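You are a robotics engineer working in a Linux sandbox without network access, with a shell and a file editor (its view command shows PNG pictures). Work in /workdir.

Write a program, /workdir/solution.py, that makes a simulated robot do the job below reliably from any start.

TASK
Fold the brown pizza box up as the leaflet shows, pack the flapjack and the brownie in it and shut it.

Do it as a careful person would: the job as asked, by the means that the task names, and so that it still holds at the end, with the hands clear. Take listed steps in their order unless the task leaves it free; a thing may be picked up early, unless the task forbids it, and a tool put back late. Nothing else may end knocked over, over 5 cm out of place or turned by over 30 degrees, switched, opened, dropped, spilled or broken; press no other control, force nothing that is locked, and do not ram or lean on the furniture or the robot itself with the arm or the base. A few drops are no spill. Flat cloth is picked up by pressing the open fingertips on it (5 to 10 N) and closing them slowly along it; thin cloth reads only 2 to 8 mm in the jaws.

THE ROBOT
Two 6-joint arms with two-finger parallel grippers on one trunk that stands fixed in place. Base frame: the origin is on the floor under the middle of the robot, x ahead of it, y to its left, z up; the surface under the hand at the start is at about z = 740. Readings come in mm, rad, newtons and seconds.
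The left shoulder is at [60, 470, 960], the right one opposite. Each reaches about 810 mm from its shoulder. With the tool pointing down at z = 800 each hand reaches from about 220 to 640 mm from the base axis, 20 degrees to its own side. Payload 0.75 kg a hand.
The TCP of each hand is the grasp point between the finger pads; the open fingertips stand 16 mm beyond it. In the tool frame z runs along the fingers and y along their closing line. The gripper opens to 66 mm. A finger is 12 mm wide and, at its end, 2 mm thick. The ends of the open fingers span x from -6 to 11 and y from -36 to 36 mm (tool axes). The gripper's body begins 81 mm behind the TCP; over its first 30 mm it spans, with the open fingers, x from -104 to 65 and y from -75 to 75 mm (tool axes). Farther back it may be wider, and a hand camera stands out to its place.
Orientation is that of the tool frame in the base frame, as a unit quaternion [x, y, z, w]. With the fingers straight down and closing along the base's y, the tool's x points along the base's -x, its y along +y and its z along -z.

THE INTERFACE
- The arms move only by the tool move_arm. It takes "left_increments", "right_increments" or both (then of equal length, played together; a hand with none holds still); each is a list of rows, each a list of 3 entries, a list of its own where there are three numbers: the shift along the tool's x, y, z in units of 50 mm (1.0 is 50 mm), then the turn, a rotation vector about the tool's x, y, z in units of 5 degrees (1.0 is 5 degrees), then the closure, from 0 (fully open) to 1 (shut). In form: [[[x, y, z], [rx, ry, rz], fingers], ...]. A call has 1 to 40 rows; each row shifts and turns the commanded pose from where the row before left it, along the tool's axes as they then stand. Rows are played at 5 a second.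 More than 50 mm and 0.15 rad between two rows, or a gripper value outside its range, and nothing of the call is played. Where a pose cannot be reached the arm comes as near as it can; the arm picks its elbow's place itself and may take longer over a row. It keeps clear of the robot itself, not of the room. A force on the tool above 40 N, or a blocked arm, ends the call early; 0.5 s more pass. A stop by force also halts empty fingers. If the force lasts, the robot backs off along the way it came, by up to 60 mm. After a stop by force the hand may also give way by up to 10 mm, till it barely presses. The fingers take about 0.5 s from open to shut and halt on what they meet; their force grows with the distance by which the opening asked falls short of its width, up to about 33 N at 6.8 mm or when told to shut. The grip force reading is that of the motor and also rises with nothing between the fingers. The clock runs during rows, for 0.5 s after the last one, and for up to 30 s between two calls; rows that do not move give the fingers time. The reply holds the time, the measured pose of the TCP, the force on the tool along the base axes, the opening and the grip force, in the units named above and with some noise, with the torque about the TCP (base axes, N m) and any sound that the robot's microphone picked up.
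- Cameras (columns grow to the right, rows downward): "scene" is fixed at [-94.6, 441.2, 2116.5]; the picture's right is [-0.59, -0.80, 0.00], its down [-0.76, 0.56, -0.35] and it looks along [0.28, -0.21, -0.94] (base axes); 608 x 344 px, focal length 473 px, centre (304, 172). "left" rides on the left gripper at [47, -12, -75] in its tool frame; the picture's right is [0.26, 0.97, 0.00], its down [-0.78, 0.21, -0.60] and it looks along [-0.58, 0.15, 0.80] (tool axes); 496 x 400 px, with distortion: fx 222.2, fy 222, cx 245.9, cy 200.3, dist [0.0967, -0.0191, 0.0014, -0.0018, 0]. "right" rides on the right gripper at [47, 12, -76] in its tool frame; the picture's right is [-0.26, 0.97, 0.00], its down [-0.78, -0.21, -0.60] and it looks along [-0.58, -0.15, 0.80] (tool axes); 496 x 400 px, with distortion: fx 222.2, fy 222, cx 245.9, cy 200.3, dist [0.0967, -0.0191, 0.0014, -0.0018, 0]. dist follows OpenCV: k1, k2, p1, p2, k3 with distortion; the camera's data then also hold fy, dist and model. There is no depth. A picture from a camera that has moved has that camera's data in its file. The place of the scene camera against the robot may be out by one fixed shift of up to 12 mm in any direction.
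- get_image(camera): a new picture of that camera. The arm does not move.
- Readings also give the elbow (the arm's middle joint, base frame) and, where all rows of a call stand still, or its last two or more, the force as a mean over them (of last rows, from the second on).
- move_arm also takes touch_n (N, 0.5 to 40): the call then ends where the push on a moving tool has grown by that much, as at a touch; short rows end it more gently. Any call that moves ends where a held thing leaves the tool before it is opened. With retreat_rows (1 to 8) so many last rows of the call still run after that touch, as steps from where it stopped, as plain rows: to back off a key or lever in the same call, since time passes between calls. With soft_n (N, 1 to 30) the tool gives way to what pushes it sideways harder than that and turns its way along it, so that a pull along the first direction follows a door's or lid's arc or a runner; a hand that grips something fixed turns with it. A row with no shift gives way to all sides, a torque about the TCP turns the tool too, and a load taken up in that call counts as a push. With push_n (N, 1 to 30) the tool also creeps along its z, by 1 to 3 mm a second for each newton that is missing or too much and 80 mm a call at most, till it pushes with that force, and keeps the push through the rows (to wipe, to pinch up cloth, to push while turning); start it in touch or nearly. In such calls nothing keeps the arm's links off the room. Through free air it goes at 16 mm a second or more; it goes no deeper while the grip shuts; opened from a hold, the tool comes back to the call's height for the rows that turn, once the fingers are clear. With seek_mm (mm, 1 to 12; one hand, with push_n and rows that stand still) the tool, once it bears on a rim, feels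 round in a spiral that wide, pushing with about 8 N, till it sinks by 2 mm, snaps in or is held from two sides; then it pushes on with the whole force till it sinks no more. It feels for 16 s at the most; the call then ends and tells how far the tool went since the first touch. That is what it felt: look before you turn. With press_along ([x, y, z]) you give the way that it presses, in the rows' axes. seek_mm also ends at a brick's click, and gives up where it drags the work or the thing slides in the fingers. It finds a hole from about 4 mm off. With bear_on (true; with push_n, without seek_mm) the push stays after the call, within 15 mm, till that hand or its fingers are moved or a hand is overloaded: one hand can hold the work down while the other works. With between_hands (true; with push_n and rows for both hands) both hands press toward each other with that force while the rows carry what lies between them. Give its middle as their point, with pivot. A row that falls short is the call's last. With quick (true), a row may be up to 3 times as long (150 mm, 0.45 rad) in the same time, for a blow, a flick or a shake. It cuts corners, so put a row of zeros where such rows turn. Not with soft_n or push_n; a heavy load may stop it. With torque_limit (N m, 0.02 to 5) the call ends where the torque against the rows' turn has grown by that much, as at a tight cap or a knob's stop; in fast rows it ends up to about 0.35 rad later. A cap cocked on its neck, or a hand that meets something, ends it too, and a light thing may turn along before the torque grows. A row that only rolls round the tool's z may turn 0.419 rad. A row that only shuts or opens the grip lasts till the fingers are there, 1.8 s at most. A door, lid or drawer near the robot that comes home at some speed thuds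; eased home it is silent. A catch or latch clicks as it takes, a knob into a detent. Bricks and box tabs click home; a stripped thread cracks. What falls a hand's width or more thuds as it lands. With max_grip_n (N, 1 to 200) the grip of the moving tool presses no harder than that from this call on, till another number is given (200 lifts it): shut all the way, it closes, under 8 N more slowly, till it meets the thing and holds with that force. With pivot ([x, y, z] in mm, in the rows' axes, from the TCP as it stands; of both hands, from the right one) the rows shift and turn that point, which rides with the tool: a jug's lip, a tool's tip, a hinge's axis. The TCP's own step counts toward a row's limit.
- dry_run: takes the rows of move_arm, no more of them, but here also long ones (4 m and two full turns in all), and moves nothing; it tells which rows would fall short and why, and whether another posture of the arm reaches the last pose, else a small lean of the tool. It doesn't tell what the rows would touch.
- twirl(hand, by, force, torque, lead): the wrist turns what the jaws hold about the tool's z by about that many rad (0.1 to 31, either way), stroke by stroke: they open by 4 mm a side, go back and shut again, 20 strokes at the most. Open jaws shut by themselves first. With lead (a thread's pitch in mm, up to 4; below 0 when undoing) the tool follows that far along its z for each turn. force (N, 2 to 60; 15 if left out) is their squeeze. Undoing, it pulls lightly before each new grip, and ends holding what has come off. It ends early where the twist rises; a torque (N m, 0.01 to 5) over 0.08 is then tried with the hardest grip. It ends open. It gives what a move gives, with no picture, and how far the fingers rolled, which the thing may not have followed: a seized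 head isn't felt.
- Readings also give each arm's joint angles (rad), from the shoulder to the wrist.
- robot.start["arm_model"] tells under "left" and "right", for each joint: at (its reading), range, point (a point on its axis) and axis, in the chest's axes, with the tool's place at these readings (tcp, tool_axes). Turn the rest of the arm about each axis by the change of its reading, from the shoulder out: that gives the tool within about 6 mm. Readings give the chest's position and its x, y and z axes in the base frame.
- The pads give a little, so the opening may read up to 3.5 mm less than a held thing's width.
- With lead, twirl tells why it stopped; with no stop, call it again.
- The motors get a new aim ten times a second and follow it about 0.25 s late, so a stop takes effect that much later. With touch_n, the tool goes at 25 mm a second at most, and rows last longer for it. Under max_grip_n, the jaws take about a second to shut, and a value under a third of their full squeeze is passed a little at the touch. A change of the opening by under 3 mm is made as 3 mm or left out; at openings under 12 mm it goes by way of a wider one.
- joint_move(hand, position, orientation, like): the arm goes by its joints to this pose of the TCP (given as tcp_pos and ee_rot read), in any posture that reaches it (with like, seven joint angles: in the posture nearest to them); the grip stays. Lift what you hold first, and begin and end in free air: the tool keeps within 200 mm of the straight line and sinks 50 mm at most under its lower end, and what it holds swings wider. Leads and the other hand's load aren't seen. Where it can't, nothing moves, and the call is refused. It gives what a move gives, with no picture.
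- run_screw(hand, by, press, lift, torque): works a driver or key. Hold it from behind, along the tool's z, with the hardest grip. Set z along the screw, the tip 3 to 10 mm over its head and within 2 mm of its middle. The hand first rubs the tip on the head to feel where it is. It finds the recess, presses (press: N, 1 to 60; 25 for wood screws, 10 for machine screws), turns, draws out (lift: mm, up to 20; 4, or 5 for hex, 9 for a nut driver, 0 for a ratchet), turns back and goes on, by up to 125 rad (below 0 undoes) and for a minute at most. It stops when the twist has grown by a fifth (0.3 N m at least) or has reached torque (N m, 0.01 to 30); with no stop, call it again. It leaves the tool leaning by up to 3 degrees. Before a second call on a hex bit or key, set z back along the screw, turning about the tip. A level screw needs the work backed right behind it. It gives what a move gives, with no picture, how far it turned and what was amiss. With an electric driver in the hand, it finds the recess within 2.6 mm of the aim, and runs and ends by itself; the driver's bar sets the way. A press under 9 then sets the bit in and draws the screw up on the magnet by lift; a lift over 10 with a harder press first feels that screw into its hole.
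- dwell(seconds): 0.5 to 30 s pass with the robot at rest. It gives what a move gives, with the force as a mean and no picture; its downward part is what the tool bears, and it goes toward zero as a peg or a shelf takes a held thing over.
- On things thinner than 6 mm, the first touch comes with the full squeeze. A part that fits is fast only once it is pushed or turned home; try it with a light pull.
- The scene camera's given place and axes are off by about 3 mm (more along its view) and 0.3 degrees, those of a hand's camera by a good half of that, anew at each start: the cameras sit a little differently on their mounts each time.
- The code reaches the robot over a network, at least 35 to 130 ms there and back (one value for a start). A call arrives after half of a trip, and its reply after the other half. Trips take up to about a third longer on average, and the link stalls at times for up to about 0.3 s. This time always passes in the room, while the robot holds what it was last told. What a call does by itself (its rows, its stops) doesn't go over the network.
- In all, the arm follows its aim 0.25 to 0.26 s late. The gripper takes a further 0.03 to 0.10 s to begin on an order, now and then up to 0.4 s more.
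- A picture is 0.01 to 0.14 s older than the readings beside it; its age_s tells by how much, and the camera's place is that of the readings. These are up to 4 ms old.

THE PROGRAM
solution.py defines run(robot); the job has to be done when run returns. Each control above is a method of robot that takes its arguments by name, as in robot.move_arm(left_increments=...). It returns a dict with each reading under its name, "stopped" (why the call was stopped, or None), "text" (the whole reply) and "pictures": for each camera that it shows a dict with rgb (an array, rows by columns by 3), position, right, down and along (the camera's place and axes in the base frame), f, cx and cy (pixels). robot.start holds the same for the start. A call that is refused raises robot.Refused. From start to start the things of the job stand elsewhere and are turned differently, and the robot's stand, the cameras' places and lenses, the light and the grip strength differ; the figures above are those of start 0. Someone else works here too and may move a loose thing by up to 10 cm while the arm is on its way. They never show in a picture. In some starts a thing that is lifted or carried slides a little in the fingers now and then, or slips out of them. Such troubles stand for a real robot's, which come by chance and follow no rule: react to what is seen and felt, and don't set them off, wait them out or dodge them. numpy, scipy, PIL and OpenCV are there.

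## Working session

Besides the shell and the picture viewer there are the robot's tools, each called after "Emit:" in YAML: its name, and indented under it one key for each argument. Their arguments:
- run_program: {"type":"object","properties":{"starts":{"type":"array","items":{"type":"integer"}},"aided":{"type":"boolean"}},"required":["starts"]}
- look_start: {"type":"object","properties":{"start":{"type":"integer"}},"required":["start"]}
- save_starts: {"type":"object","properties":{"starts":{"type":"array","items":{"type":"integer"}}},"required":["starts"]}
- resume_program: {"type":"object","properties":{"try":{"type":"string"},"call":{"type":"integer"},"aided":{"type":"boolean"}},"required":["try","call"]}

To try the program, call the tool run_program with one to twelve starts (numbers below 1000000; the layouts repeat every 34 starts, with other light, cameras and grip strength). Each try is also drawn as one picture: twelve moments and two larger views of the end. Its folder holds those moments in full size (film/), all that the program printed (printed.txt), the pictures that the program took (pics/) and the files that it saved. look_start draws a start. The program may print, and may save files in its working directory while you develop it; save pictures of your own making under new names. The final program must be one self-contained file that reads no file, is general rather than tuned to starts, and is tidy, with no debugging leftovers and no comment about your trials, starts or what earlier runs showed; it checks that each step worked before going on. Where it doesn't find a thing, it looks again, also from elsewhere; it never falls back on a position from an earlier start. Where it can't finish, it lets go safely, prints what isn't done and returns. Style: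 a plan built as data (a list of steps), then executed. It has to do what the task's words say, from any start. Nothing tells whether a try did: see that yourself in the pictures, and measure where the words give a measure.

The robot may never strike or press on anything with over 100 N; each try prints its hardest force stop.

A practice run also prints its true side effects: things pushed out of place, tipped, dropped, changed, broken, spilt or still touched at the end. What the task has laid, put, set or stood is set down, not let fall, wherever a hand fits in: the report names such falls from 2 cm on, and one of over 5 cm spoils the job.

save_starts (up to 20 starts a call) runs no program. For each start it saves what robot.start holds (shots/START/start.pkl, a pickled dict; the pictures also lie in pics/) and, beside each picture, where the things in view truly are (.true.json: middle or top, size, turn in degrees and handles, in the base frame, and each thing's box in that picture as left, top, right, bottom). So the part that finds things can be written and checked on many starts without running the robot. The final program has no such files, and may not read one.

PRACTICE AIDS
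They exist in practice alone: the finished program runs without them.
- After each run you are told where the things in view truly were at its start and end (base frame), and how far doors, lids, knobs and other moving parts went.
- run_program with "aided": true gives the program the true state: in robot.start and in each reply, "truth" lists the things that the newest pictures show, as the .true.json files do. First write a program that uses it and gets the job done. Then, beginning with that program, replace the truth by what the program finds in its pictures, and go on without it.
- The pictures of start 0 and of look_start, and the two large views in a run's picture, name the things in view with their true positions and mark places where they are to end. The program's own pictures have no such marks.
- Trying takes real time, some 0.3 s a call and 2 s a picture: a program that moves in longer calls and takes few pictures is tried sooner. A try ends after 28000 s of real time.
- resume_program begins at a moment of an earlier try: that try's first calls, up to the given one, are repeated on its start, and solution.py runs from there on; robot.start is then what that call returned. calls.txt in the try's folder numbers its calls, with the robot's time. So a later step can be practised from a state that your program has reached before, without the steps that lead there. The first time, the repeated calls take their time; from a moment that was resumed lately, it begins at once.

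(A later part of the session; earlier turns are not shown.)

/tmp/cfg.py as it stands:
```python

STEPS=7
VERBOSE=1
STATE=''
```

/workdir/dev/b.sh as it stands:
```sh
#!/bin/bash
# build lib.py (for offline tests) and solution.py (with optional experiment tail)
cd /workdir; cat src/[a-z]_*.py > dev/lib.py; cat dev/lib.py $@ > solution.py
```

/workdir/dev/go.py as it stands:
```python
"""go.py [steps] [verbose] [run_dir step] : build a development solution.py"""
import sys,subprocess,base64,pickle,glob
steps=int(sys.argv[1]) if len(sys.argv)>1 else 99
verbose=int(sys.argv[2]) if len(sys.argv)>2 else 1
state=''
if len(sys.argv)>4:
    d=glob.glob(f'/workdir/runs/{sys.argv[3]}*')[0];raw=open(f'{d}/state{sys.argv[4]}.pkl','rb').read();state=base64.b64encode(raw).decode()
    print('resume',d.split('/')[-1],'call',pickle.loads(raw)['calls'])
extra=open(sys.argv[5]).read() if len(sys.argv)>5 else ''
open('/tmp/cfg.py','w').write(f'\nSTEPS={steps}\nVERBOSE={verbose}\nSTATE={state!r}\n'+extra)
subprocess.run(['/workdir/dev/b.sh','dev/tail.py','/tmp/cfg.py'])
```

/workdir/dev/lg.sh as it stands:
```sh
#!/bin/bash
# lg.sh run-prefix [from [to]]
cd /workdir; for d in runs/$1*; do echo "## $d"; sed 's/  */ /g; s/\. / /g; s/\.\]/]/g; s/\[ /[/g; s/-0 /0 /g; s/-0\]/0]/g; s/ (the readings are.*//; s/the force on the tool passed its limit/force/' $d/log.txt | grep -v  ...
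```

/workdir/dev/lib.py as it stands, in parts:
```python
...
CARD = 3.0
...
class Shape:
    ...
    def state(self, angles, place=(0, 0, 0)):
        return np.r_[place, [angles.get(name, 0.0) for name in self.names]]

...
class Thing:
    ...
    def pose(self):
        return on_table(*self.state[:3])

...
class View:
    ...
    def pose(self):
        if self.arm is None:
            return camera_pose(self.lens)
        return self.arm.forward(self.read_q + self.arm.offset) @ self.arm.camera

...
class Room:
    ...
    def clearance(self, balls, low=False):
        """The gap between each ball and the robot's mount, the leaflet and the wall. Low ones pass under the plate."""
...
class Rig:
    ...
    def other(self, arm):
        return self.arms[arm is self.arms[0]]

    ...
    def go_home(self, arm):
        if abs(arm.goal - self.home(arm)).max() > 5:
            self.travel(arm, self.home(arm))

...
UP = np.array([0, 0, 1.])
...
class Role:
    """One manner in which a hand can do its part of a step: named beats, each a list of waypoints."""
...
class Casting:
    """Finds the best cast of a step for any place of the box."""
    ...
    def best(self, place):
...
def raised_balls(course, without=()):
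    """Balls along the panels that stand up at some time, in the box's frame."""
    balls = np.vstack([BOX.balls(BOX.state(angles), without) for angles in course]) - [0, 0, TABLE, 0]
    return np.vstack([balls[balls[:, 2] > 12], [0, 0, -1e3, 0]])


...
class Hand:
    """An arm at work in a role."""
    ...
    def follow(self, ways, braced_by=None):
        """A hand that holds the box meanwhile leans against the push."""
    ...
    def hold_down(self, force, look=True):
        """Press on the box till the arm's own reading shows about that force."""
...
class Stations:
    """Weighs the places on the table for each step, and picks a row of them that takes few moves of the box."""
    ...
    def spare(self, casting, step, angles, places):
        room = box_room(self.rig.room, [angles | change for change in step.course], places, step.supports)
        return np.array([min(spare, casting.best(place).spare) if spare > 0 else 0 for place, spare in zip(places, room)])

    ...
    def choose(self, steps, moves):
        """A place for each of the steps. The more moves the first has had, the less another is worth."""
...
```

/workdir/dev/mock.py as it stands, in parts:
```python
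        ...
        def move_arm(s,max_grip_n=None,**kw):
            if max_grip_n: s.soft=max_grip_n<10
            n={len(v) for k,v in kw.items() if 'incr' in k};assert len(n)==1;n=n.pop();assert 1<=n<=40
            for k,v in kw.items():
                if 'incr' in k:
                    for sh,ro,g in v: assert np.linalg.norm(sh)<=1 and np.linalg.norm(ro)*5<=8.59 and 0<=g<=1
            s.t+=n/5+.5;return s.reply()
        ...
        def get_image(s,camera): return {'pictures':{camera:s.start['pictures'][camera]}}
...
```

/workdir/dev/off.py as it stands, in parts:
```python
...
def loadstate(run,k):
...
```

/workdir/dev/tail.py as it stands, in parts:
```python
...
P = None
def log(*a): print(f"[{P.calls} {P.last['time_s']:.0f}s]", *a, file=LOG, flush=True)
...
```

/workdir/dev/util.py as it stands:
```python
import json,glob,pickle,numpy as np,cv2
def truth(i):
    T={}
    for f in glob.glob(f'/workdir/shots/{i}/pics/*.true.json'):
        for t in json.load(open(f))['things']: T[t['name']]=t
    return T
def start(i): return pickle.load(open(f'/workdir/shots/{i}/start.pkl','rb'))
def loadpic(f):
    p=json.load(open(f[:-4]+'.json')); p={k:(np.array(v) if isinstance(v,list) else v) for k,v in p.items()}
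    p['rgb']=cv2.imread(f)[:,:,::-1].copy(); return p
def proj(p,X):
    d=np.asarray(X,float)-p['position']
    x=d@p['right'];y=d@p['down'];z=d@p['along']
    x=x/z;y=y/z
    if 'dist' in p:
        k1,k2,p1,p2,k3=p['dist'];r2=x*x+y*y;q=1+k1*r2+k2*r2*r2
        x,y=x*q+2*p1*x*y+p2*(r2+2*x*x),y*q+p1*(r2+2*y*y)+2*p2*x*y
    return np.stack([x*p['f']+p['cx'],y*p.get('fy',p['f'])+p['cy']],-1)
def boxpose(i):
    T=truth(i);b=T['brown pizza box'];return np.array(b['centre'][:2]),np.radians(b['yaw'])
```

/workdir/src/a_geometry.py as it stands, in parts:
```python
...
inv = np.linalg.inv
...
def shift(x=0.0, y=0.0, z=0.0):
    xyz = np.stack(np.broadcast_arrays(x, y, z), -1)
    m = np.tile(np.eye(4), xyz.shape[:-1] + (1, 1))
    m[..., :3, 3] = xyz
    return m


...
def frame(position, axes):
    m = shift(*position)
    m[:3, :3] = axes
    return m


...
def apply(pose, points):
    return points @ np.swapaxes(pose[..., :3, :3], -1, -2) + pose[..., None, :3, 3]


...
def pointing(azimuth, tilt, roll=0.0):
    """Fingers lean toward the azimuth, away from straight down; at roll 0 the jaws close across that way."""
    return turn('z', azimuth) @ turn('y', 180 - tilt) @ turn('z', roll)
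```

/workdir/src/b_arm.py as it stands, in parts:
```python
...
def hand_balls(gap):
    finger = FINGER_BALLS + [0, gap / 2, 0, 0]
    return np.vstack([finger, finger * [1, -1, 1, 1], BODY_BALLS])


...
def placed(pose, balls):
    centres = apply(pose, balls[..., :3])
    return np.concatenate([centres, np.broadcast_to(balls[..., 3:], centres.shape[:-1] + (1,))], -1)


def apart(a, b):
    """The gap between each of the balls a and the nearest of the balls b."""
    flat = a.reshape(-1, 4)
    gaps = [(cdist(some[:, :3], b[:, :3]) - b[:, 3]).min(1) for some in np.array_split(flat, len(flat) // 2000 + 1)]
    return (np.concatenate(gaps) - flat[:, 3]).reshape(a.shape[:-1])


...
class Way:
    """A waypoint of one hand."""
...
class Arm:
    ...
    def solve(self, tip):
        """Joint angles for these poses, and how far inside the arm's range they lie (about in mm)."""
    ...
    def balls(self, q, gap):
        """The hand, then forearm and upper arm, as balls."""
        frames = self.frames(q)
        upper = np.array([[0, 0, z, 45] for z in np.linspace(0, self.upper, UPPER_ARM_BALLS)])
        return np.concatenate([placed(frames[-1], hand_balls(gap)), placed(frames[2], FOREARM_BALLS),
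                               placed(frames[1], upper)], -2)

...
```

Emit:
run_program:
  starts: [12,24,7,32]
  aided: true

```text
start 12: the program ran to its end; ended at 653 s after 223 calls; force stops 0; side effects: none; picture: runs/054_start12/film.png
truly, at the start (base frame, mm): brown pizza box middle [330.0, 9.0, 741.0], turned 0.0 degrees; flapjack middle [257.0, -355.0, 748.0], turned -143.0 degrees; brown pizza box inside top [330.0, 11.0, 743.0], turned 0.0 degrees; brownie middle [443.0, -264.0, 748.0], turned -76.0 degrees; brown pizza box back wall middle [329.0, 129.0, 741.0], turned to -0.0 degrees (shut 90.0, open 0.0); brown pizza box right side middle [445.0, 10.0, 741.0], turned to -0.0 degrees (shut 90.0, open 0.0); brown pizza box right back ear middle [444.0, 127.0, 741.0], turned to 0.0 degrees (shut 90.0, open 0.0); brown pizza box left side middle [214.0, 9.0, 741.0], turned to 0.0 degrees (shut 90.0, open 0.0); brown pizza box left back ear middle [214.0, 126.0, 741.0], turned to 0.0 degrees (shut 90.0, open 0.0); brown pizza box front wall middle [330.0, -111.0, 741.0], turned to -0.0 degrees (shut 90.0, open 0.0); brown pizza box lid middle [329.0, 244.0, 741.0], turned to 0.0 degrees (shut 90.0, open 0.0); brown pizza box right front ear middle [445.0, -108.0, 741.0], turned to -0.0 degrees (shut 90.0, open 0.0); brown pizza box wall top middle [330.0, -143.0, 741.0], turned to -0.0 degrees (shut 90.0, open 0.0); brown pizza box right lid wing middle [433.0, 248.0, 741.0], turned to 0.0 degrees (shut 90.0, open 0.0); brown pizza box left front ear middle [215.0, -109.0, 741.0], turned to -0.0 degrees (shut 90.0, open 0.0); brown pizza box left lid wing middle [224.0, 248.0, 741.0], turned to 0.0 degrees (shut 90.0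, open 0.0)
truly, at the end (base frame, mm): brown pizza box middle [413.0, -86.0, 742.0], turned 9.0 degrees; flapjack middle [257.0, -355.0, 748.0], turned -143.0 degrees; brown pizza box inside top [413.0, -85.0, 743.0], turned 9.0 degrees; brownie middle [630.0, -337.0, 748.0], turned -61.0 degrees; brown pizza box inner wall middle [436.0, -240.0, 807.0], turned to 1.4 degrees (shut 90.0, open 0.0)
truly, parts that move: brown pizza box back wall turns from 90 (shut) to 0 (open) degrees: -0 at the start, -0.6 to 2.4 on the way, -0 at the end; brown pizza box right side turns from 90 (shut) to 0 (open) degrees: -0 at the start, -0 to 159.9 on the way, 89.9 at the end; brown pizza box right back ear turns from 90 (shut) to 0 (open) degrees: 0 at the start, -74.5 to 150 on the way, 88.4 at the end; brown pizza box left side turns from 90 (shut) to 0 (open) degrees: 0 at the start, 0 to 155.6 on the way, 90.3 at the end; brown pizza box left back ear turns from 90 (shut) to 0 (open) degrees: 0 at the start, -60.8 to 149.1 on the way, 87.9 at the end; brown pizza box front wall turns from 90 (shut) to 0 (open) degrees: -0 at the start, -0.5 to 85.1 on the way, 44.8 at the end; brown pizza box lid turns from 90 (shut) to 0 (open) degrees: 0 at the start, 0 to 1.8 on the way, 0 at the end; brown pizza box right front ear turns from 90 (shut) to 0 (open) degrees: -0 at the start, -74.5 to 150.5 on the way, 88.9 at the end

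start 24: the program ran to its end; ended at 733 s after 246 calls; force stops 0; side effects: none; picture: runs/054_start24/film.png
truly, at the start (base frame, mm): brown pizza box middle [468.0, 274.0, 741.0], turned 10.0 degrees; flapjack middle [387.0, -24.0, 748.0], turned 71.0 degrees; brown pizza box inside top [468.0, 276.0, 743.0], turned 10.0 degrees; brownie middle [613.0, -176.0, 748.0], turned 118.0 degrees; brown pizza box left side middle [355.0, 254.0, 741.0], turned to 0.0 degrees (shut 90.0, open 0.0); brown pizza box left back ear middle [334.0, 369.0, 741.0], turned to 0.0 degrees (shut 90.0, open 0.0); brown pizza box left front ear middle [376.0, 138.0, 741.0], turned to -0.0 degrees (shut 90.0, open 0.0); brown pizza box back wall middle [447.0, 392.0, 741.0], turned to -0.0 degrees (shut 90.0, open 0.0); brown pizza box front wall middle [490.0, 156.0, 741.0], turned to -0.0 degrees (shut 90.0, open 0.0); brown pizza box left lid wing middle [323.0, 490.0, 741.0], turned to 0.0 degrees (shut 90.0, open 0.0); brown pizza box inner wall middle [501.0, 93.0, 741.0], turned to -0.0 degrees (shut 90.0, open 0.0); brown pizza box wall top middle [496.0, 124.0, 741.0], turned to -0.0 degrees (shut 90.0, open 0.0); brown pizza box lid middle [426.0, 506.0, 741.0], turned to 0.0 degrees (shut 90.0, open 0.0); brown pizza box right side middle [582.0, 295.0, 741.0], turned to -0.0 degrees (shut 90.0, open 0.0); brown pizza box right back ear middle [561.0, 410.0, 741.0], turned to 0.0 degrees (shut 90.0, open 0.0); brown pizza box right front ear middle [603.0, 179.0, 741.0], turned to -0.0 degrees (shut 90.0, open 0.0)
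truly, at the end (base frame, mm): brown pizza box middle [382.0, -64.0, 742.0], turned 16.0 degrees; flapjack middle [679.0, -272.0, 748.0], turned 92.0 degrees; brown pizza box inside top [382.0, -62.0, 743.0], turned 16.0 degrees; brownie middle [613.0, -176.0, 748.0], turned 118.0 degrees; brown pizza box inner wall middle [425.0, -211.0, 810.0], turned to 1.4 degrees (shut 90.0, open 0.0)
truly, parts that move: brown pizza box left side turns from 90 (shut) to 0 (open) degrees: 0 at the start, 0 to 152.3 on the way, 90.6 at the end; brown pizza box left back ear turns from 90 (shut) to 0 (open) degrees: 0 at the start, -49.5 to 150.8 on the way, 88.9 at the end; brown pizza box left front ear turns from 90 (shut) to 0 (open) degrees: -0 at the start, -49.6 to 151.2 on the way, 89.3 at the end; brown pizza box back wall turns from 90 (shut) to 0 (open) degrees: -0 at the start, -0.6 to 2.2 on the way, -0 at the end; brown pizza box front wall turns from 90 (shut) to 0 (open) degrees: -0 at the start, -2.3 to 88.7 on the way, 46.9 at the end; brown pizza box left lid wing turns from 90 (shut) to 0 (open) degrees: 0 at the start, 0 to 0.1 on the way, 0.1 at the end; brown pizza box inner wall turns from 90 (shut) to 0 (open) degrees: -0 at the start, -0 to 4.8 on the way, 1.4 at the end; brown pizza box wall top turns from 90 (shut) to 0 (open) degrees: -0 at the start, -0.1 to 5.7 on the way, 1.4 at the end
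fold in the right front ear: a thing is not where it was
fold in the right front ear: a thing is not where it was
fold in the right front ear: a thing is not where it was

start 7: the program ran to its end; ended at 277 s after 57 calls; force stops 0; side effects: none; picture: runs/054_start7/film.png
truly, at the start (base frame, mm): brown pizza box middle [288.0, 333.0, 741.0], turned 76.0 degrees; flapjack middle [506.0, -31.0, 748.0], turned -117.0 degrees; brown pizza box inside top [286.0, 333.0, 743.0], turned 76.0 degrees; brownie middle [658.0, 119.0, 748.0], turned -102.0 degrees; brown pizza box right side middle [316.0, 445.0, 741.0], turned to -0.0 degrees (shut 90.0, open 0.0); leaflet middle [513.0, 584.0, 873.0], turned -45.0 degrees; brown pizza box right front ear middle [430.0, 416.0, 741.0], turned to -0.0 degrees (shut 90.0, open 0.0); brown pizza box right back ear middle [201.0, 473.0, 741.0], turned to 0.0 degrees (shut 90.0, open 0.0); brown pizza box front wall middle [404.0, 304.0, 741.0], turned to -0.0 degrees (shut 90.0, open 0.0); brown pizza box back wall middle [171.0, 362.0, 741.0], turned to -0.0 degrees (shut 90.0, open 0.0); brown pizza box wall top middle [435.0, 296.0, 741.0], turned to -0.0 degrees (shut 90.0, open 0.0); brown pizza box inner wall middle [466.0, 289.0, 741.0], turned to -0.0 degrees (shut 90.0, open 0.0); brown pizza box left side middle [260.0, 221.0, 741.0], turned to 0.0 degrees (shut 90.0, open 0.0); brown pizza box left front ear middle [374.0, 193.0, 741.0], turned to -0.0 degrees (shut 90.0, open 0.0); brown pizza box left back ear middle [146.0, 250.0, 741.0], turned to 0.0 degrees (shut 90.0, open 0.0)
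truly, at the end (base frame, mm): brown pizza box middle [288.0, 333.0, 741.0], turned 76.0 degrees; flapjack middle [506.0, -31.0, 748.0], turned -117.0 degrees; brown pizza box inside top [286.0, 333.0, 743.0], turned 76.0 degrees; brownie middle [703.0, 317.0, 748.0], turned -60.0 degrees; leaflet middle [513.0, 584.0, 873.0], turned -45.0 degrees; brown pizza box right front ear middle [430.0, 416.0, 741.0], turned to -0.0 degrees (shut 90.0, open 0.0)
truly, parts that move: brown pizza box right side turns from 90 (shut) to 0 (open) degrees: -0 at the start, -0 to -0 on the way, -0 at the end; brown pizza box right front ear turns from 90 (shut) to 0 (open) degrees: -0 at the start, -0 to -0 on the way, -0 at the end; brown pizza box right back ear turns from 90 (shut) to 0 (open) degrees: 0 at the start, 0 to 0 on the way, 0 at the end; brown pizza box front wall turns from 90 (shut) to 0 (open) degrees: -0 at the start, -0 to -0 on the way, -0 at the end; brown pizza box back wall turns from 90 (shut) to 0 (open) degrees: -0 at the start, -0 to -0 on the way, -0 at the end; brown pizza box wall top turns from 90 (shut) to 0 (open) degrees: -0 at the start, -0 to -0 on the way, -0 at the end; brown pizza box inner wall turns from 90 (shut) to 0 (open) degrees: -0 at the start, -0 to -0 on the way, -0 at the end; brown pizza box left side turns from 90 (shut) to 0 (open) degrees: 0 at the start, 0 to 0 on the way, 0 at the end
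fold up the right wall: a bar is in the way
fold up the right wall: a bar is in the way
fold up the right wall: a bar is in the way
fold up the right wall: a bar is in the way

start 32: the program ran to its end; ended at 226 s after 65 calls; force stops 1, the hardest at 40 N; side effects: bake brownie was dropped, not set down; brownie was let fall 27 cm into its place; picture: runs/054_start32/film.png
truly, at the start (base frame, mm): brown pizza box middle [263.0, 238.0, 741.0], turned 41.0 degrees; flapjack middle [357.0, -34.0, 748.0], turned -137.0 degrees; brown pizza box inside top [262.0, 239.0, 743.0], turned 41.0 degrees; brownie middle [496.0, 30.0, 748.0], turned -174.0 degrees; leaflet middle [407.0, 541.0, 873.0], turned -47.0 degrees; brown pizza box right side middle [350.0, 314.0, 741.0], turned to -0.0 degrees (shut 90.0, open 0.0); brown pizza box right back ear middle [273.0, 402.0, 741.0], turned to 0.0 degrees (shut 90.0, open 0.0); brown pizza box back wall middle [184.0, 329.0, 741.0], turned to -0.0 degrees (shut 90.0, open 0.0); brown pizza box right front ear middle [427.0, 225.0, 741.0], turned to -0.0 degrees (shut 90.0, open 0.0); brown pizza box right lid wing middle [185.0, 487.0, 741.0], turned to 0.0 degrees (shut 90.0, open 0.0); brown pizza box front wall middle [342.0, 147.0, 741.0], turned to -0.0 degrees (shut 90.0, open 0.0); brown pizza box lid middle [109.0, 415.0, 741.0], turned to 0.0 degrees (shut 90.0, open 0.0); brown pizza box wall top middle [363.0, 123.0, 741.0], turned to -0.0 degrees (shut 90.0, open 0.0); brown pizza box left side middle [177.0, 162.0, 741.0], turned to 0.0 degrees (shut 90.0, open 0.0); brown pizza box inner wall middle [384.0, 100.0, 741.0], turned to -0.0 degrees (shut 90.0, open 0.0); brown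 pizza box left front ear middle [254.0, 74.0, 741.0], turned to -0.0 degrees (shut 90.0, open 0.0)
truly, at the end (base frame, mm): brown pizza box middle [263.0, 238.0, 741.0], turned 41.0 degrees; flapjack middle [357.0, -34.0, 748.0], turned -137.0 degrees; brown pizza box inside top [262.0, 239.0, 743.0], turned 41.0 degrees; leaflet middle [407.0, 541.0, 873.0], turned -47.0 degrees; brown pizza box right back ear middle [273.0, 402.0, 741.0], turned to 0.0 degrees (shut 90.0, open 0.0)
truly, parts that move: brown pizza box right side turns from 90 (shut) to 0 (open) degrees: -0 at the start, -0 to -0 on the way, -0 at the end; brown pizza box right back ear turns from 90 (shut) to 0 (open) degrees: 0 at the start, 0 to 0 on the way, 0 at the end; brown pizza box back wall turns from 90 (shut) to 0 (open) degrees: -0 at the start, -0 to -0 on the way, -0 at the end; brown pizza box right front ear turns from 90 (shut) to 0 (open) degrees: -0 at the start, -0 to -0 on the way, -0 at the end; brown pizza box right lid wing turns from 90 (shut) to 0 (open) degrees: 0 at the start, 0 to 0 on the way, 0 at the end; brown pizza box front wall turns from 90 (shut) to 0 (open) degrees: -0 at the start, -0 to -0 on the way, -0 at the end; brown pizza box lid turns from 90 (shut) to 0 (open) degrees: 0 at the start, 0 to 0 on the way, 0 at the end; brown pizza box wall top turns from 90 (shut) to 0 (open) degrees: -0 at the start, -0 to -0 on the way, -0 at the end
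fold up the right wall: stopped in row 12 (left hand): the force on the tool passed its limit at 40 N (the readings are from after the stop); the commanded pose is now the measured one
fold up the right wall: a thing is not where it was
fold up the right wall: a thing is not where it was
fold up the right wall: a thing is not where it was
```

```bash
cd /workdir && dev/lg.sh 054 | grep -E "##|TROUBLE|STOP|flick|FAILED|Trouble|sync|fold lag|nudge|park" | cut -c1-130
```

```text
## runs/054_start12
[43 135s] park at [624 -336 -60] False 
[44 141s] sync left [7 -10 -2 1 1 0]
[63 182s] l flick lag[-1 1 1] F[14 0 8] w66 RS=53
[89 250s] sync left [5 -11 -1 1 0 1]
[99 267s] r flick lag[-4 0 -4] F[-18 -3 10] w66 LS=46
[118 323s] sync right [2 6 -9 -1 -1 0]
[213 626s] r fold lag[5 -6 1] F[-4 -3 1] w66 FW=85
## runs/054_start24
[45 147s] park at [680 -274 91] False 
[46 155s] sync left [9 0 -1 0 0 1]
[75 226s] l flick lag[0 3 1] F[14 0 7] w66 RS=52
[112 318s] l flick lag[12 9 1] F[0 0 -1] w66 LS=17
[139 394s] TROUBLE in confirm: a thing is not where it was 
[145 412s] TROUBLE in confirm: a thing is not where it was 
[151 429s] TROUBLE in confirm: a thing is not where it was 
[236 705s] r fold lag[5 -5 1] F[-4 -3 1] w66 rf=90 FW=88
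## runs/054_start32
[34 134s] sync left [-1 -8 8 1 0 0]
[41 157s] STOPPED stopped in row 12 (left hand): force at 40 N
[41 157s] TROUBLE in park: stopped in row 12 (left hand): force at 40 N
[48 180s] TROUBLE in confirm: a thing is not where it was 
[54 199s] TROUBLE in confirm: a thing is not where it was 
[60 217s] TROUBLE in confirm: a thing is not where it was 
FAILED Traceback (most recent call last):
 raise Trouble(f'could not {step.title}')
<run_path>.Trouble: could not fold up the right wall
## runs/054_start7
[44 140s] park at [711 318 120] False 
[44 140s] TROUBLE in prepare: a bar is in the way 
[47 174s] TROUBLE in prepare: a bar is in the way 
[50 208s] TROUBLE in prepare: a bar is in the way 
[53 243s] TROUBLE in prepare: a bar is in the way 
FAILED Traceback (most recent call last):
 raise Trouble(f'could not {step.title}')
<run_path>.Trouble: could not fold up the right wall
```

```bash
cd /workdir && python3 dev/go.py 99 1 054_start12 7
```

```text
resume 054_start12 call 222
```

Emit:
resume_program:
  try: "054_start12"
  call: 222
  aided: true

```text
start 12: the program ran to its end; ended at 1230 s after 232 calls; force stops 1, the hardest at 41 N; side effects: none; picture: runs/055_start12/film.png
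truly, at the start (base frame, mm): brown pizza box middle [330.0, 9.0, 741.0], turned 0.0 degrees; flapjack middle [257.0, -355.0, 748.0], turned -143.0 degrees; brown pizza box inside top [330.0, 11.0, 743.0], turned 0.0 degrees; brownie middle [443.0, -264.0, 748.0], turned -76.0 degrees; brown pizza box back wall middle [329.0, 129.0, 741.0], turned to -0.0 degrees (shut 90.0, open 0.0); brown pizza box right side middle [445.0, 10.0, 741.0], turned to -0.0 degrees (shut 90.0, open 0.0); brown pizza box right back ear middle [444.0, 127.0, 741.0], turned to 0.0 degrees (shut 90.0, open 0.0); brown pizza box left side middle [214.0, 9.0, 741.0], turned to 0.0 degrees (shut 90.0, open 0.0); brown pizza box left back ear middle [214.0, 126.0, 741.0], turned to 0.0 degrees (shut 90.0, open 0.0); brown pizza box front wall middle [330.0, -111.0, 741.0], turned to -0.0 degrees (shut 90.0, open 0.0); brown pizza box lid middle [329.0, 244.0, 741.0], turned to 0.0 degrees (shut 90.0, open 0.0); brown pizza box right front ear middle [445.0, -108.0, 741.0], turned to -0.0 degrees (shut 90.0, open 0.0); brown pizza box wall top middle [330.0, -143.0, 741.0], turned to -0.0 degrees (shut 90.0, open 0.0); brown pizza box right lid wing middle [433.0, 248.0, 741.0], turned to 0.0 degrees (shut 90.0, open 0.0); brown pizza box left front ear middle [215.0, -109.0, 741.0], turned to -0.0 degrees (shut 90.0, open 0.0); brown pizza box left lid wing middle [224.0, 248.0, 741.0], turned to 0.0 degrees (shut 90.0, open 0.0)
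truly, at the end (base frame, mm): brown pizza box middle [309.0, -89.0, 741.0], turned 0.0 degrees; flapjack middle [238.0, -426.0, 747.0], turned -144.0 degrees; brown pizza box inside top [309.0, -88.0, 743.0], turned 0.0 degrees; brownie middle [304.0, -56.0, 751.0], turned -90.0 degrees
truly, parts that move: brown pizza box back wall turns from 90 (shut) to 0 (open) degrees: -0 at the start, -3.3 to 2.4 on the way, 0.4 at the end; brown pizza box right side turns from 90 (shut) to 0 (open) degrees: -0 at the start, -0 to 159.9 on the way, 88.8 at the end; brown pizza box right back ear turns from 90 (shut) to 0 (open) degrees: 0 at the start, -74.5 to 150 on the way, 89 at the end; brown pizza box left side turns from 90 (shut) to 0 (open) degrees: 0 at the start, 0 to 155.6 on the way, 89.9 at the end; brown pizza box left back ear turns from 90 (shut) to 0 (open) degrees: 0 at the start, -60.8 to 149.1 on the way, 88.2 at the end; brown pizza box front wall turns from 90 (shut) to 0 (open) degrees: -0 at the start, -0.5 to 90.5 on the way, 89.6 at the end; brown pizza box lid turns from 90 (shut) to 0 (open) degrees: 0 at the start, -6.1 to 1.8 on the way, -0.5 at the end; brown pizza box right front ear turns from 90 (shut) to 0 (open) degrees: -0 at the start, -74.5 to 150.5 on the way, 89.6 at the end
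fold up the right wing: the finger slipped off the edge
pack a bar: stopped in row 5 (right hand): the force on the tool passed its limit at 41 N (the readings are from after the stop); the commanded pose is now the measured one
pack a bar: a thing is not where it was
pack a bar: a thing is not where it was
pack a bar: a thing is not where it was
```

```bash
cd /workdir && dev/lg.sh 055 | grep -v "confirm\|finger\|held F\|hold lag" | cut -c1-140 | head -90
```

```text
## runs/055_start12
[222 653s] == 7 roll the inner wall over and lock it
[222 653s] slide [407 -85 9] -> [360 -120 1]
[225 685s] r take lag[-4 -4 -5] F[0 0 -1] w2 x=410 y=-89
[228 689s] r leave lag[0 -3 -3] F[-1 -1 -1] w30 x=367 y=-122 yaw=0
[228 689s] slid to [360 -120 1] 
[232 700s] inspect err [-6 2 0] rb:94/88 rf:94/89 | 
[232 700s] cast right spare 13 at [361 -120 1]
[239 724s] r roll lag[-1 3 4] F[-2 0 5] w66 lf=90 FW=90 WT=98 IW=39
[240 725s] r clasp lag[-1 -2 3] F[-3 -2 2] w28 IW=51
[241 727s] l let go lag[-1 0 0] F[0 1 -2] w0 
[244 740s] r squeeze lag[2 3 7] F[-2 -2 8] w25 rf=92 lf=92 WT=94 IW=66 x=370
[245 744s] > heard: click, click
[245 744s] r rock lag[0 2 4] F[-3 -2 7] w11 rf=90 lf=90 WT=80 IW=100
[246 748s] r leave lag[0 -2 1] F[0 1 -2] w66 
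[250 755s] inspect err [-6 2 0] rb:93/88 WT:66/80 | 
[250 755s] == 8 fold up the right wing
[250 755s] cast left spare 15 at [364 -119 0]
[257 774s] l touch lag[1 -1 3] F[-7 7 14] w65 
[258 776s] l push lag[-1 0 0] F[17 1 -1] w66 
[259 778s] l flick lag[-23 -4 -15] F[7 0 1] w66 rw=77 y=-118
[268 803s] inspect err [-3 1 0] rb:93/88 WT:66/80 rw:27/37 | rw=37 x=338 y=-126 yaw=3
[268 803s] slide [335 -125 3] -> [320 -120 -7]
[269 807s] sync right [-6 -6 -4 1 0 0]
[271 810s] r take lag[-6 -7 -4] F[0 0 -1] w2 x=336 y=-127
[274 814s] r leave lag[0 -5 0] F[0 0 -1] w30 x=329 y=-116 yaw=-8
[274 814s] slid to [320 -120 -7] 
[278 823s] inspect err [-5 0 0] rb:94/88 WT:65/80 | 
[278 823s] cast left spare 12 at [324 -115 -7]
[285 839s] l reach lag[-1 -1 -1] F[1 0 2] w66 
[286 845s] l bend lag[1 -3 -4] F[3 -2 4] w23 rw=163
[288 855s] l back lag[-2 -4 -3] F[-1 0 -2] w44 rw=98
[289 857s] r let go lag[7 0 -2] F[0 0 -2] w0 
[294 872s] inspect err [-4 0 0] rb:94/88 WT:65/80 | 
[294 872s] == 9 fold up the left wing
[294 872s] slide [326 -115 -7] -> [380 -150 -7]
[297 879s] r take lag[0 -9 -1] F[1 2 -1] w2 x=332 y=-116
[300 883s] r leave lag[3 -7 1] F[0 0 -1] w30 x=388 y=-141
[300 883s] slid to [380 -150 -7] 
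[304 892s] inspect err [-5 1 0] rb:94/88 WT:64/80 | 
[304 892s] cast right spare 12 at [383 -140 -7]
[314 916s] r touch lag[1 -3 -2] F[-1 -7 15] w66 
[315 918s] r push lag[-1 0 0] F[-13 -6 2] w66 
[316 920s] r flick lag[-7 0 -8] F[-12 5 1] w66 lw=40
[317 922s] r reach lag[5 0 1] F[0 -4 1] w66 lw=21
[318 928s] r bend lag[-1 -1 -2] F[-3 -4 4] w22 lw=159
[320 938s] r back lag[5 0 1] F[0 0 -1] w44 lw=95
[321 940s] l let go lag[-5 1 -5] F[1 0 -2] w0 BW=-3 LID=-6 FL=-5 x=379 y=-136 yaw=-9 tilt=12
[332 971s] seek_box
[339 985s] inspect err [-6 -1 0] rb:94/89 WT:64/80 FL:-0/-8 rw:100/96 | BW=0 LID=2 FL=-8 rw=96 x=315 y=8 yaw=-32 tilt=0
[339 985s] == 10 fold up the flap
[339 985s] slide [309 7 -31] -> [300 -90 1]
[342 993s] r take lag[-1 -3 -1] F[1 3 -2] w2 
[345 999s] r leave lag[1 0 0] F[-1 0 -2] w30 x=309 y=-88 yaw=0
[345 999s] slid to [300 -90 1] 
[349 1008s] inspect err [-5 -1 0] rb:94/89 WT:63/80 FL:0/-9 | 
[349 1008s] cast left spare 19 at [304 -89 0]
[357 1025s] l touch lag[-2 5 2] F[-3 4 20] w66 
[358 1027s] l push lag[-2 1 1] F[-3 14 0] w66 
[359 1029s] l flick lag[-2 3 -3] F[-2 11 5] w66 FL=46
[360 1031s] l reach lag[0 4 0] F[-2 1 1] w66 FL=19
[361 1036s] l bend lag[-1 3 -1] F[-2 4 2] w22 FL=104
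[364 1048s] l back lag[0 4 -1] F[1 0 -2] w44 FL=63
[365 1050s] r let go lag[1 2 2] F[0 0 -2] w0 
[370 1063s] inspect err [-5 -1 0] rb:94/89 WT:63/80 | 
[370 1063s] == 11 pack a bar
[370 1063s] cast right spare 24 at [305 -88 0]
[376 1075s] took w45.9 f3.4 bx=628 bz=785
[381 1085s] laid bx=308 by=-55 bz=751 byaw=-90
[386 1095s] inspect err [-5 -2 0] rb:94/89 WT:63/80 | 
[386 1095s] == 12 pack a bar
[386 1095s] slide [304 -89 0] -> [300 -90 1]
[389 1102s] r take lag[-3 -4 -2] F[1 2 -1] w2 
[392 1105s] r leave lag[2 -5 0] F[0 0 -1] w30 LID=-1 by=-53
[392 1105s] slid to [300 -90 1] 
[396 1114s] inspect err [-5 -3 0] rb:93/89 FW:93/90 WT:62/80 | 
[396 1114s] cast right spare 11 at [303 -89 1]
[400 1121s] STOPPED stopped in row 5 (right hand): force at 41 N
[400 1121s] > stops so far: 1, the hardest at 41 N
[400 1121s] TROUBLE in take_bar: stopped in row 5 (right hand): force at 41 N
[405 1133s] inspect err [-5 -3 0] rb:93/89 FW:93/90 WT:61/80 | 
[405 1133s] slide [303 -88 1] -> [300 -90 1]
[408 1140s] r take lag[-1 -6 -5] F[1 1 -3] w2 
[411 1144s] r leave lag[-1 -4 -3] F[-1 0 -1] w30 x=306 y=-82 bx=303 by=-50
[411 1144s] slid to [300 -90 1] 
[415 1153s] inspect err [-5 -2 0] rb:93/89 rf:87/90 FW:92/90 WT:61/80 | 
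[415 1153s] cast right spare 11 at [302 -85 1]
[421 1166s] inspect err [-5 -2 0] rb:92/89 rf:87/90 FW:92/90 WT:60/80 | 
[421 1166s] slide [301 -85 1] -> [300 -90 1]
[424 1173s] r take lag[-5 -5 -4] F[2 2 -2] w2 x=305
```

```bash
cd /workdir && dev/lg.sh 055 | awk '/== 9/{p=1} p' | sed -n '7,22p' | cut -c1-140; cat > /tmp/a.py <<'E'
from off import *
rig,plan=loadstate('055_start12',9)
rig.room.box.state[:3]=[383,-140,-7]
c=Casting(rig,plan[0],rig.room.box.angles).best(rig.room.box.state[:3]);print(c.arm.name,c.spare)
print(c.roles[0].beats['back'][-1].pose[:3]);print(c.roles[1].beats['hold'][-1].pose[:3])
rig,plan=loadstate('055_start12',12)
st=Stations(rig);print(rig.room.box.state[:3],rig.room.bars[0].state)
for s in plan: print(s.title,st.spare(Casting(rig,s,rig.room.box.angles),s,rig.room.box.angles,rig.room.box.state[None,:3]))
print(st.choose(plan,0))
E
./py /tmp/a.py; ls runs/055_start12/film
```

```text
[304 892s] inspect err [-5 1 0] rb:94/88 WT:64/80 | 
[304 892s] cast right spare 12 at [383 -140 -7]
[307 902s] l confirm err [-6 -1 0] rb:94/88 WT:64/80 
[308 905s] l hold lag[-1 1 2] F[-4 4 18] w0 
[311 909s] held F[4 -2 29] load[0 0 -36] 
[313 913s] r confirm err [-5 1 0] rb:94/88 WT:64/80 
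[314 916s] r touch lag[1 -3 -2] F[-1 -7 15] w66 
[315 918s] r push lag[-1 0 0] F[-13 -6 2] w66 
[316 920s] r flick lag[-7 0 -8] F[-12 5 1] w66 lw=40
[316 920s] finger [38 49] F[-11 6 1] 
[317 922s] r reach lag[5 0 1] F[0 -4 1] w66 lw=21
[318 928s] r bend lag[-1 -1 -2] F[-3 -4 4] w22 lw=159
[318 928s] finger [158 36] F[-4 -4 4] 
[319 936s] finger [160 37] F[-4 -2 2] 
[320 938s] r back lag[5 0 1] F[0 0 -1] w44 lw=95
[321 940s] l let go lag[-5 1 -5] F[1 0 -2] w0 BW=-3 LID=-6 FL=-5 x=379 y=-136 yaw=-9 tilt=12
right 12.474024190861286
[[  0.1  -1.    0.1 -75.4]
 [ -0.9   0.    0.4 254.5]
 [ -0.4  -0.2  -0.9  95.5]]
[[  1.   -0.   -0.   33. ]
 [ -0.   -0.6  -0.8 250. ]
 [ -0.    0.8  -0.6   3. ]]
[304.3 -88.8   0.2] [ 252.9 -357.9   37.7   -0. ]
pack a bar [11.4]
shut the lid [7.6]
[array([304.3, -88.8,   0.2]), array([304.3, -88.8,   0.2])]
00_0s.png
01_48s.png
02_116s.png
03_149s.png
04_216s.png
05_300s.png
06_433s.png
07_604s.png
08_852s.png
09_971s.png
10_1137s.png
11_1230s.png
```

```bash
cd /workdir && cat > solution.py <<'E'
import numpy as np
from scipy.spatial.transform import Rotation as R
def run(robot):
    r = robot.start; L = open('log.txt', 'w')
    def show(r):
        t = {x['name'][16:]: x for x in r.get('truth', []) if x['name'].startswith('brown pizza box')}
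        print(np.round(r['left_tcp_pos']), np.round(r['left_wrist_force']), r['left_grip_width'], np.round(r['right_tcp_pos']), np.round(r['right_wrist_force']), {k: (v.get('now'), v['centre'][2]) for k, v in t.items() if k in ('', 'lid', 'lid flap', 'back wall', 'right lid wing')}, file=L, flush=True)
    show(r)
    robot.get_image(camera='right'); robot.get_image(camera='left')
    for k in range(7):
        up = R.from_quat(r['left_ee_rot']).inv().apply([0, 0, 15]) / 50
        r = robot.move_arm(left_increments=[[up.tolist(), [0, 0, 0], 1.0]] + [[[0, 0, 0], [0, 0, 0], 1.0]]); show(r)
    robot.get_image(camera='right'); robot.get_image(camera='left')
E
```

```text
(no output)
```

Emit:
resume_program:
  try: "055_start12"
  call: 320
  aided: true

```text
start 12: the program ran to its end; ended at 945 s after 11 calls; force stops 0; side effects: bake box lid is still touched; bake box flap is still touched; picture: runs/056_start12/film.png
truly, at the start (base frame, mm): brown pizza box middle [330.0, 9.0, 741.0], turned 0.0 degrees; flapjack middle [257.0, -355.0, 748.0], turned -143.0 degrees; brown pizza box inside top [330.0, 11.0, 743.0], turned 0.0 degrees; brownie middle [443.0, -264.0, 748.0], turned -76.0 degrees; brown pizza box back wall middle [329.0, 129.0, 741.0], turned to -0.0 degrees (shut 90.0, open 0.0); brown pizza box right side middle [445.0, 10.0, 741.0], turned to -0.0 degrees (shut 90.0, open 0.0); brown pizza box right back ear middle [444.0, 127.0, 741.0], turned to 0.0 degrees (shut 90.0, open 0.0); brown pizza box left side middle [214.0, 9.0, 741.0], turned to 0.0 degrees (shut 90.0, open 0.0); brown pizza box left back ear middle [214.0, 126.0, 741.0], turned to 0.0 degrees (shut 90.0, open 0.0); brown pizza box front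 wall middle [330.0, -111.0, 741.0], turned to -0.0 degrees (shut 90.0, open 0.0); brown pizza box lid middle [329.0, 244.0, 741.0], turned to 0.0 degrees (shut 90.0, open 0.0); brown pizza box right front ear middle [445.0, -108.0, 741.0], turned to -0.0 degrees (shut 90.0, open 0.0); brown pizza box wall top middle [330.0, -143.0, 741.0], turned to -0.0 degrees (shut 90.0, open 0.0); brown pizza box right lid wing middle [433.0, 248.0, 741.0], turned to 0.0 degrees (shut 90.0, open 0.0); brown pizza box left front ear middle [215.0, -109.0, 741.0], turned to -0.0 degrees (shut 90.0, open 0.0); brown pizza box left lid wing middle [224.0, 248.0, 741.0], turned to 0.0 degrees (shut 90.0, open 0.0)
truly, at the end (base frame, mm): brown pizza box middle [362.0, -119.0, 759.0], turned -8.0 degrees; flapjack middle [257.0, -355.0, 748.0], turned -143.0 degrees; brown pizza box inside top [362.0, -118.0, 760.0], turned -8.0 degrees; brownie middle [630.0, -337.0, 748.0], turned -61.0 degrees; brown pizza box lid middle [393.0, 113.0, 781.0], turned to -0.3 degrees (shut 90.0, open 0.0); brown pizza box right lid wing middle [468.0, 103.0, 812.0], turned to 98.3 degrees (shut 90.0, open 0.0); brown pizza box left lid wing middle [312.0, 126.0, 796.0], turned to 94.7 degrees (shut 90.0, open 0.0); brown pizza box lid flap middle [407.0, 222.0, 792.0], turned to -0.6 degrees (shut 90.0, open 0.0); brown pizza box back wall middle [378.0, 0.0, 770.0], turned to 0.9 degrees (shut 90.0, open 0.0); brown pizza box left back ear middle [314.0, -25.0, 789.0], turned to 87.6 degrees (shut 90.0, open 0.0); brown pizza box right back ear middle [426.0, -41.0, 801.0], turned to 88.2 degrees (shut 90.0, open 0.0); leaflet middle [662.0, 91.0, 873.0], turned -91.0 degrees; brown pizza box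 left side middle [273.0, -109.0, 778.0], turned to 89.9 degrees (shut 90.0, open 0.0); brown pizza box right side middle [444.0, -134.0, 796.0], turned to 90.2 degrees (shut 90.0, open 0.0); brown pizza box wall top middle [343.0, -211.0, 808.0], turned to 80.3 degrees (shut 90.0, open 0.0); brown pizza box front wall middle [346.0, -212.0, 779.0], turned to 89.6 degrees (shut 90.0, open 0.0)
truly, parts that move: brown pizza box back wall turns from 90 (shut) to 0 (open) degrees: -0 at the start, -0.7 to 0.9 on the way, 0.9 at the end; brown pizza box right side turns from 90 (shut) to 0 (open) degrees: -0 at the start, -0 to 90.2 on the way, 90.2 at the end; brown pizza box right back ear turns from 90 (shut) to 0 (open) degrees: 0 at the start, 0 to 88.4 on the way, 88.2 at the end; brown pizza box left side turns from 90 (shut) to 0 (open) degrees: 0 at the start, 0 to 91.1 on the way, 89.9 at the end; brown pizza box left back ear turns from 90 (shut) to 0 (open) degrees: 0 at the start, 0 to 87.9 on the way, 87.6 at the end; brown pizza box front wall turns from 90 (shut) to 0 (open) degrees: -0 at the start, -0 to 90.5 on the way, 89.6 at the end; brown pizza box lid turns from 90 (shut) to 0 (open) degrees: 0 at the start, -0.3 to 0.6 on the way, -0.3 at the end; brown pizza box right front ear turns from 90 (shut) to 0 (open) degrees: -0 at the start, -0 to 92.1 on the way, 89.6 at the end
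```

```bash
cd /workdir && cat runs/056*/log.txt; python3 - <<'E'
import glob,cv2,numpy as np
f=sorted(glob.glob('/workdir/runs/056*/pics/*.png'))[-4:];print(f)
im=[cv2.resize(cv2.imread(x),(496,400)) for x in f]
cv2.imwrite('/tmp/m.png',np.vstack([np.hstack(im[:2]),np.hstack(im[2:])]))
E
```

```text
[444. 115. 744.] [ 2. -2. 31.] 0.0 [347. 126. 856.] [ 1.  1. -1.] {'': (None, 742.0), 'lid': (0.1, 741.0), 'right lid wing': (98.3, 764.0), 'lid flap': (0.1, 742.0), 'back wall': (-0.2, 742.0)}
[442. 118. 745.] [ 7. -6. 17.] 0.0 [348. 126. 858.] [-0. -1. -0.] {'': (None, 742.0), 'lid': (0.0, 741.0), 'right lid wing': (98.3, 764.0), 'lid flap': (0.1, 742.0), 'back wall': (-0.0, 741.0)}
[435. 124. 746.] [ 6. -3.  9.] 0.0 [348. 126. 858.] [-0.  0. -1.] {'': (None, 742.0), 'lid': (0.0, 741.0), 'right lid wing': (98.3, 764.0), 'lid flap': (0.1, 742.0), 'back wall': (-0.0, 742.0)}
[426. 129. 747.] [ 3. -2.  3.] 0.0 [348. 127. 859.] [ 1.  1. -1.] {'': (None, 742.0), 'lid': (0.0, 741.0), 'right lid wing': (98.3, 764.0), 'lid flap': (0.1, 742.0), 'back wall': (-0.0, 742.0)}
[420. 134. 751.] [ 1. -1. -3.] 0.0 [348. 127. 859.] [-0.  1. -2.] {'': (None, 741.0), 'lid': (0.4, 744.0), 'right lid wing': (98.3, 766.0), 'lid flap': (0.1, 746.0), 'back wall': (0.6, 742.0)}
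[420. 133. 765.] [ 2. -1. -2.] 0.0 [348. 127. 859.] [ 1.  0. -1.] {'': (None, 745.0), 'lid': (0.6, 758.0), 'right lid wing': (98.3, 780.0), 'lid flap': (0.1, 765.0), 'back wall': (0.8, 750.0)}
[420. 133. 780.] [ 3. -1. -2.] 0.0 [348. 127. 860.] [ 1.  1. -0.] {'': (None, 749.0), 'lid': (0.6, 771.0), 'right lid wing': (98.3, 794.0), 'lid flap': (-0.1, 782.0), 'back wall': (0.9, 759.0)}
[420. 133. 794.] [ 1. -1. -2.] 0.0 [348. 127. 860.] [-0.  2. -1.] {'': (None, 759.0), 'lid': (-0.3, 781.0), 'right lid wing': (98.3, 812.0), 'lid flap': (-0.6, 792.0), 'back wall': (0.9, 770.0)}
['/workdir/runs/056_start12/pics/371_right.png', '/workdir/runs/056_start12/pics/372_left.png', '/workdir/runs/056_start12/pics/380_right.png', '/workdir/runs/056_start12/pics/381_left.png']
```

View /tmp/m.png

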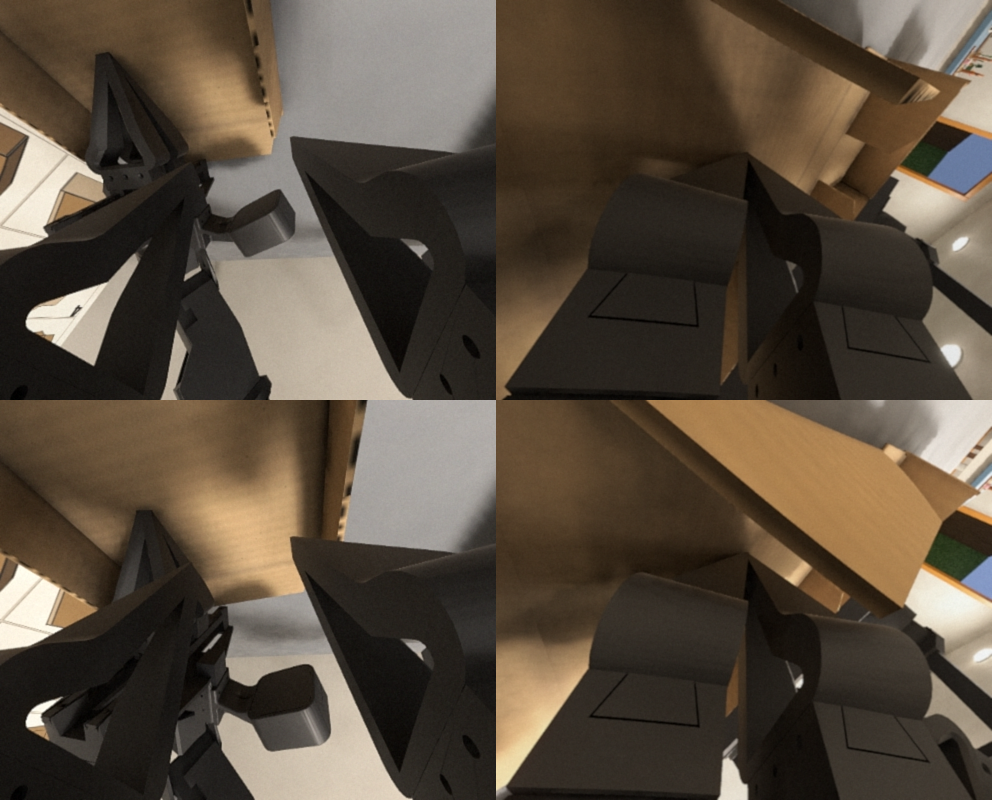

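```bash
cd /workdir && cat > /tmp/e1.py <<'E'
class Done(Exception): pass
def lidz():
    return [x['centre'][2] for x in P.truth if x['name'] in ('brown pizza box lid', 'brown pizza box lid flap')]
def carry_out(rig, stations, steps):
    global VERBOSE
    VERBOSE = 0
    box = rig.room.box
    for tilt, roll in [(15,0),(15,90),(33,0),(33,180),(33,90),(33,270),(50,0),(50,180),(42,90),(50,90),(50,270)]:
        best = None
        for arm in rig.arms:
            for az in range(0, 360, 15):
                poses = [box.pose @ shift(-10, 250, z) @ pointing(az, tilt, roll) for z in (80, 3)]
                q, slack = arm.solve(np.array(poses))
                room = min(slack.min(), rig.room.clearance(arm.balls(q, 0)[:, :-5]).min(), apart(placed(poses[1], hand_balls(0)), placed(box.pose, raised_balls([box.angles]))).min() * 3)
                if best is None or room > best[0]: best = room, arm, az
        room, arm, az = best
        if room < 3: log('skip', tilt, roll); continue
        rig.go_home(rig.other(arm))
        above, near, on = (shift(-10, 250, z) @ pointing(az, tilt, roll) for z in (80, CARD + 9, CARD))
        h = Hand(rig, arm, Role({'hold': [Way(above, 0), Way(near, 0), Way(on, 0, -3 * UP, pace=3), Way(on, 0, -12 * UP, rest=2)]}))
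        try:
            h.hold_down(34)
            out = [f'F{arm.force} z{(inv(box.pose) @ arm.tip)[2, 3]:.1f}']
            z = h.frame[:3, :3].T @ arm.load
            for lat in ((7, 0), (-7, 0), (0, 7), (0, -7)):
                h.follow([Way(on, 0, (*lat, z[2]), rest=4)]); out.append(f'{(inv(box.pose) @ arm.tip)[2, 3]:.1f}')
        except Trouble as t: out = [str(t)[:60]]
        h.follow([Way(on, 0, -6 * UP), Way(shift(z=20) @ on, 0, pace=5)])
        log(tilt, roll, arm.name, *out, 'lid', lidz())
        if max(lidz()) > 748: raise Done
        h.follow([Way(above, 0)])
    raise Done
E
python3 dev/go.py 1 1 055_start12 9 /tmp/e1.py
```

```text
resume 055_start12 call 294
```

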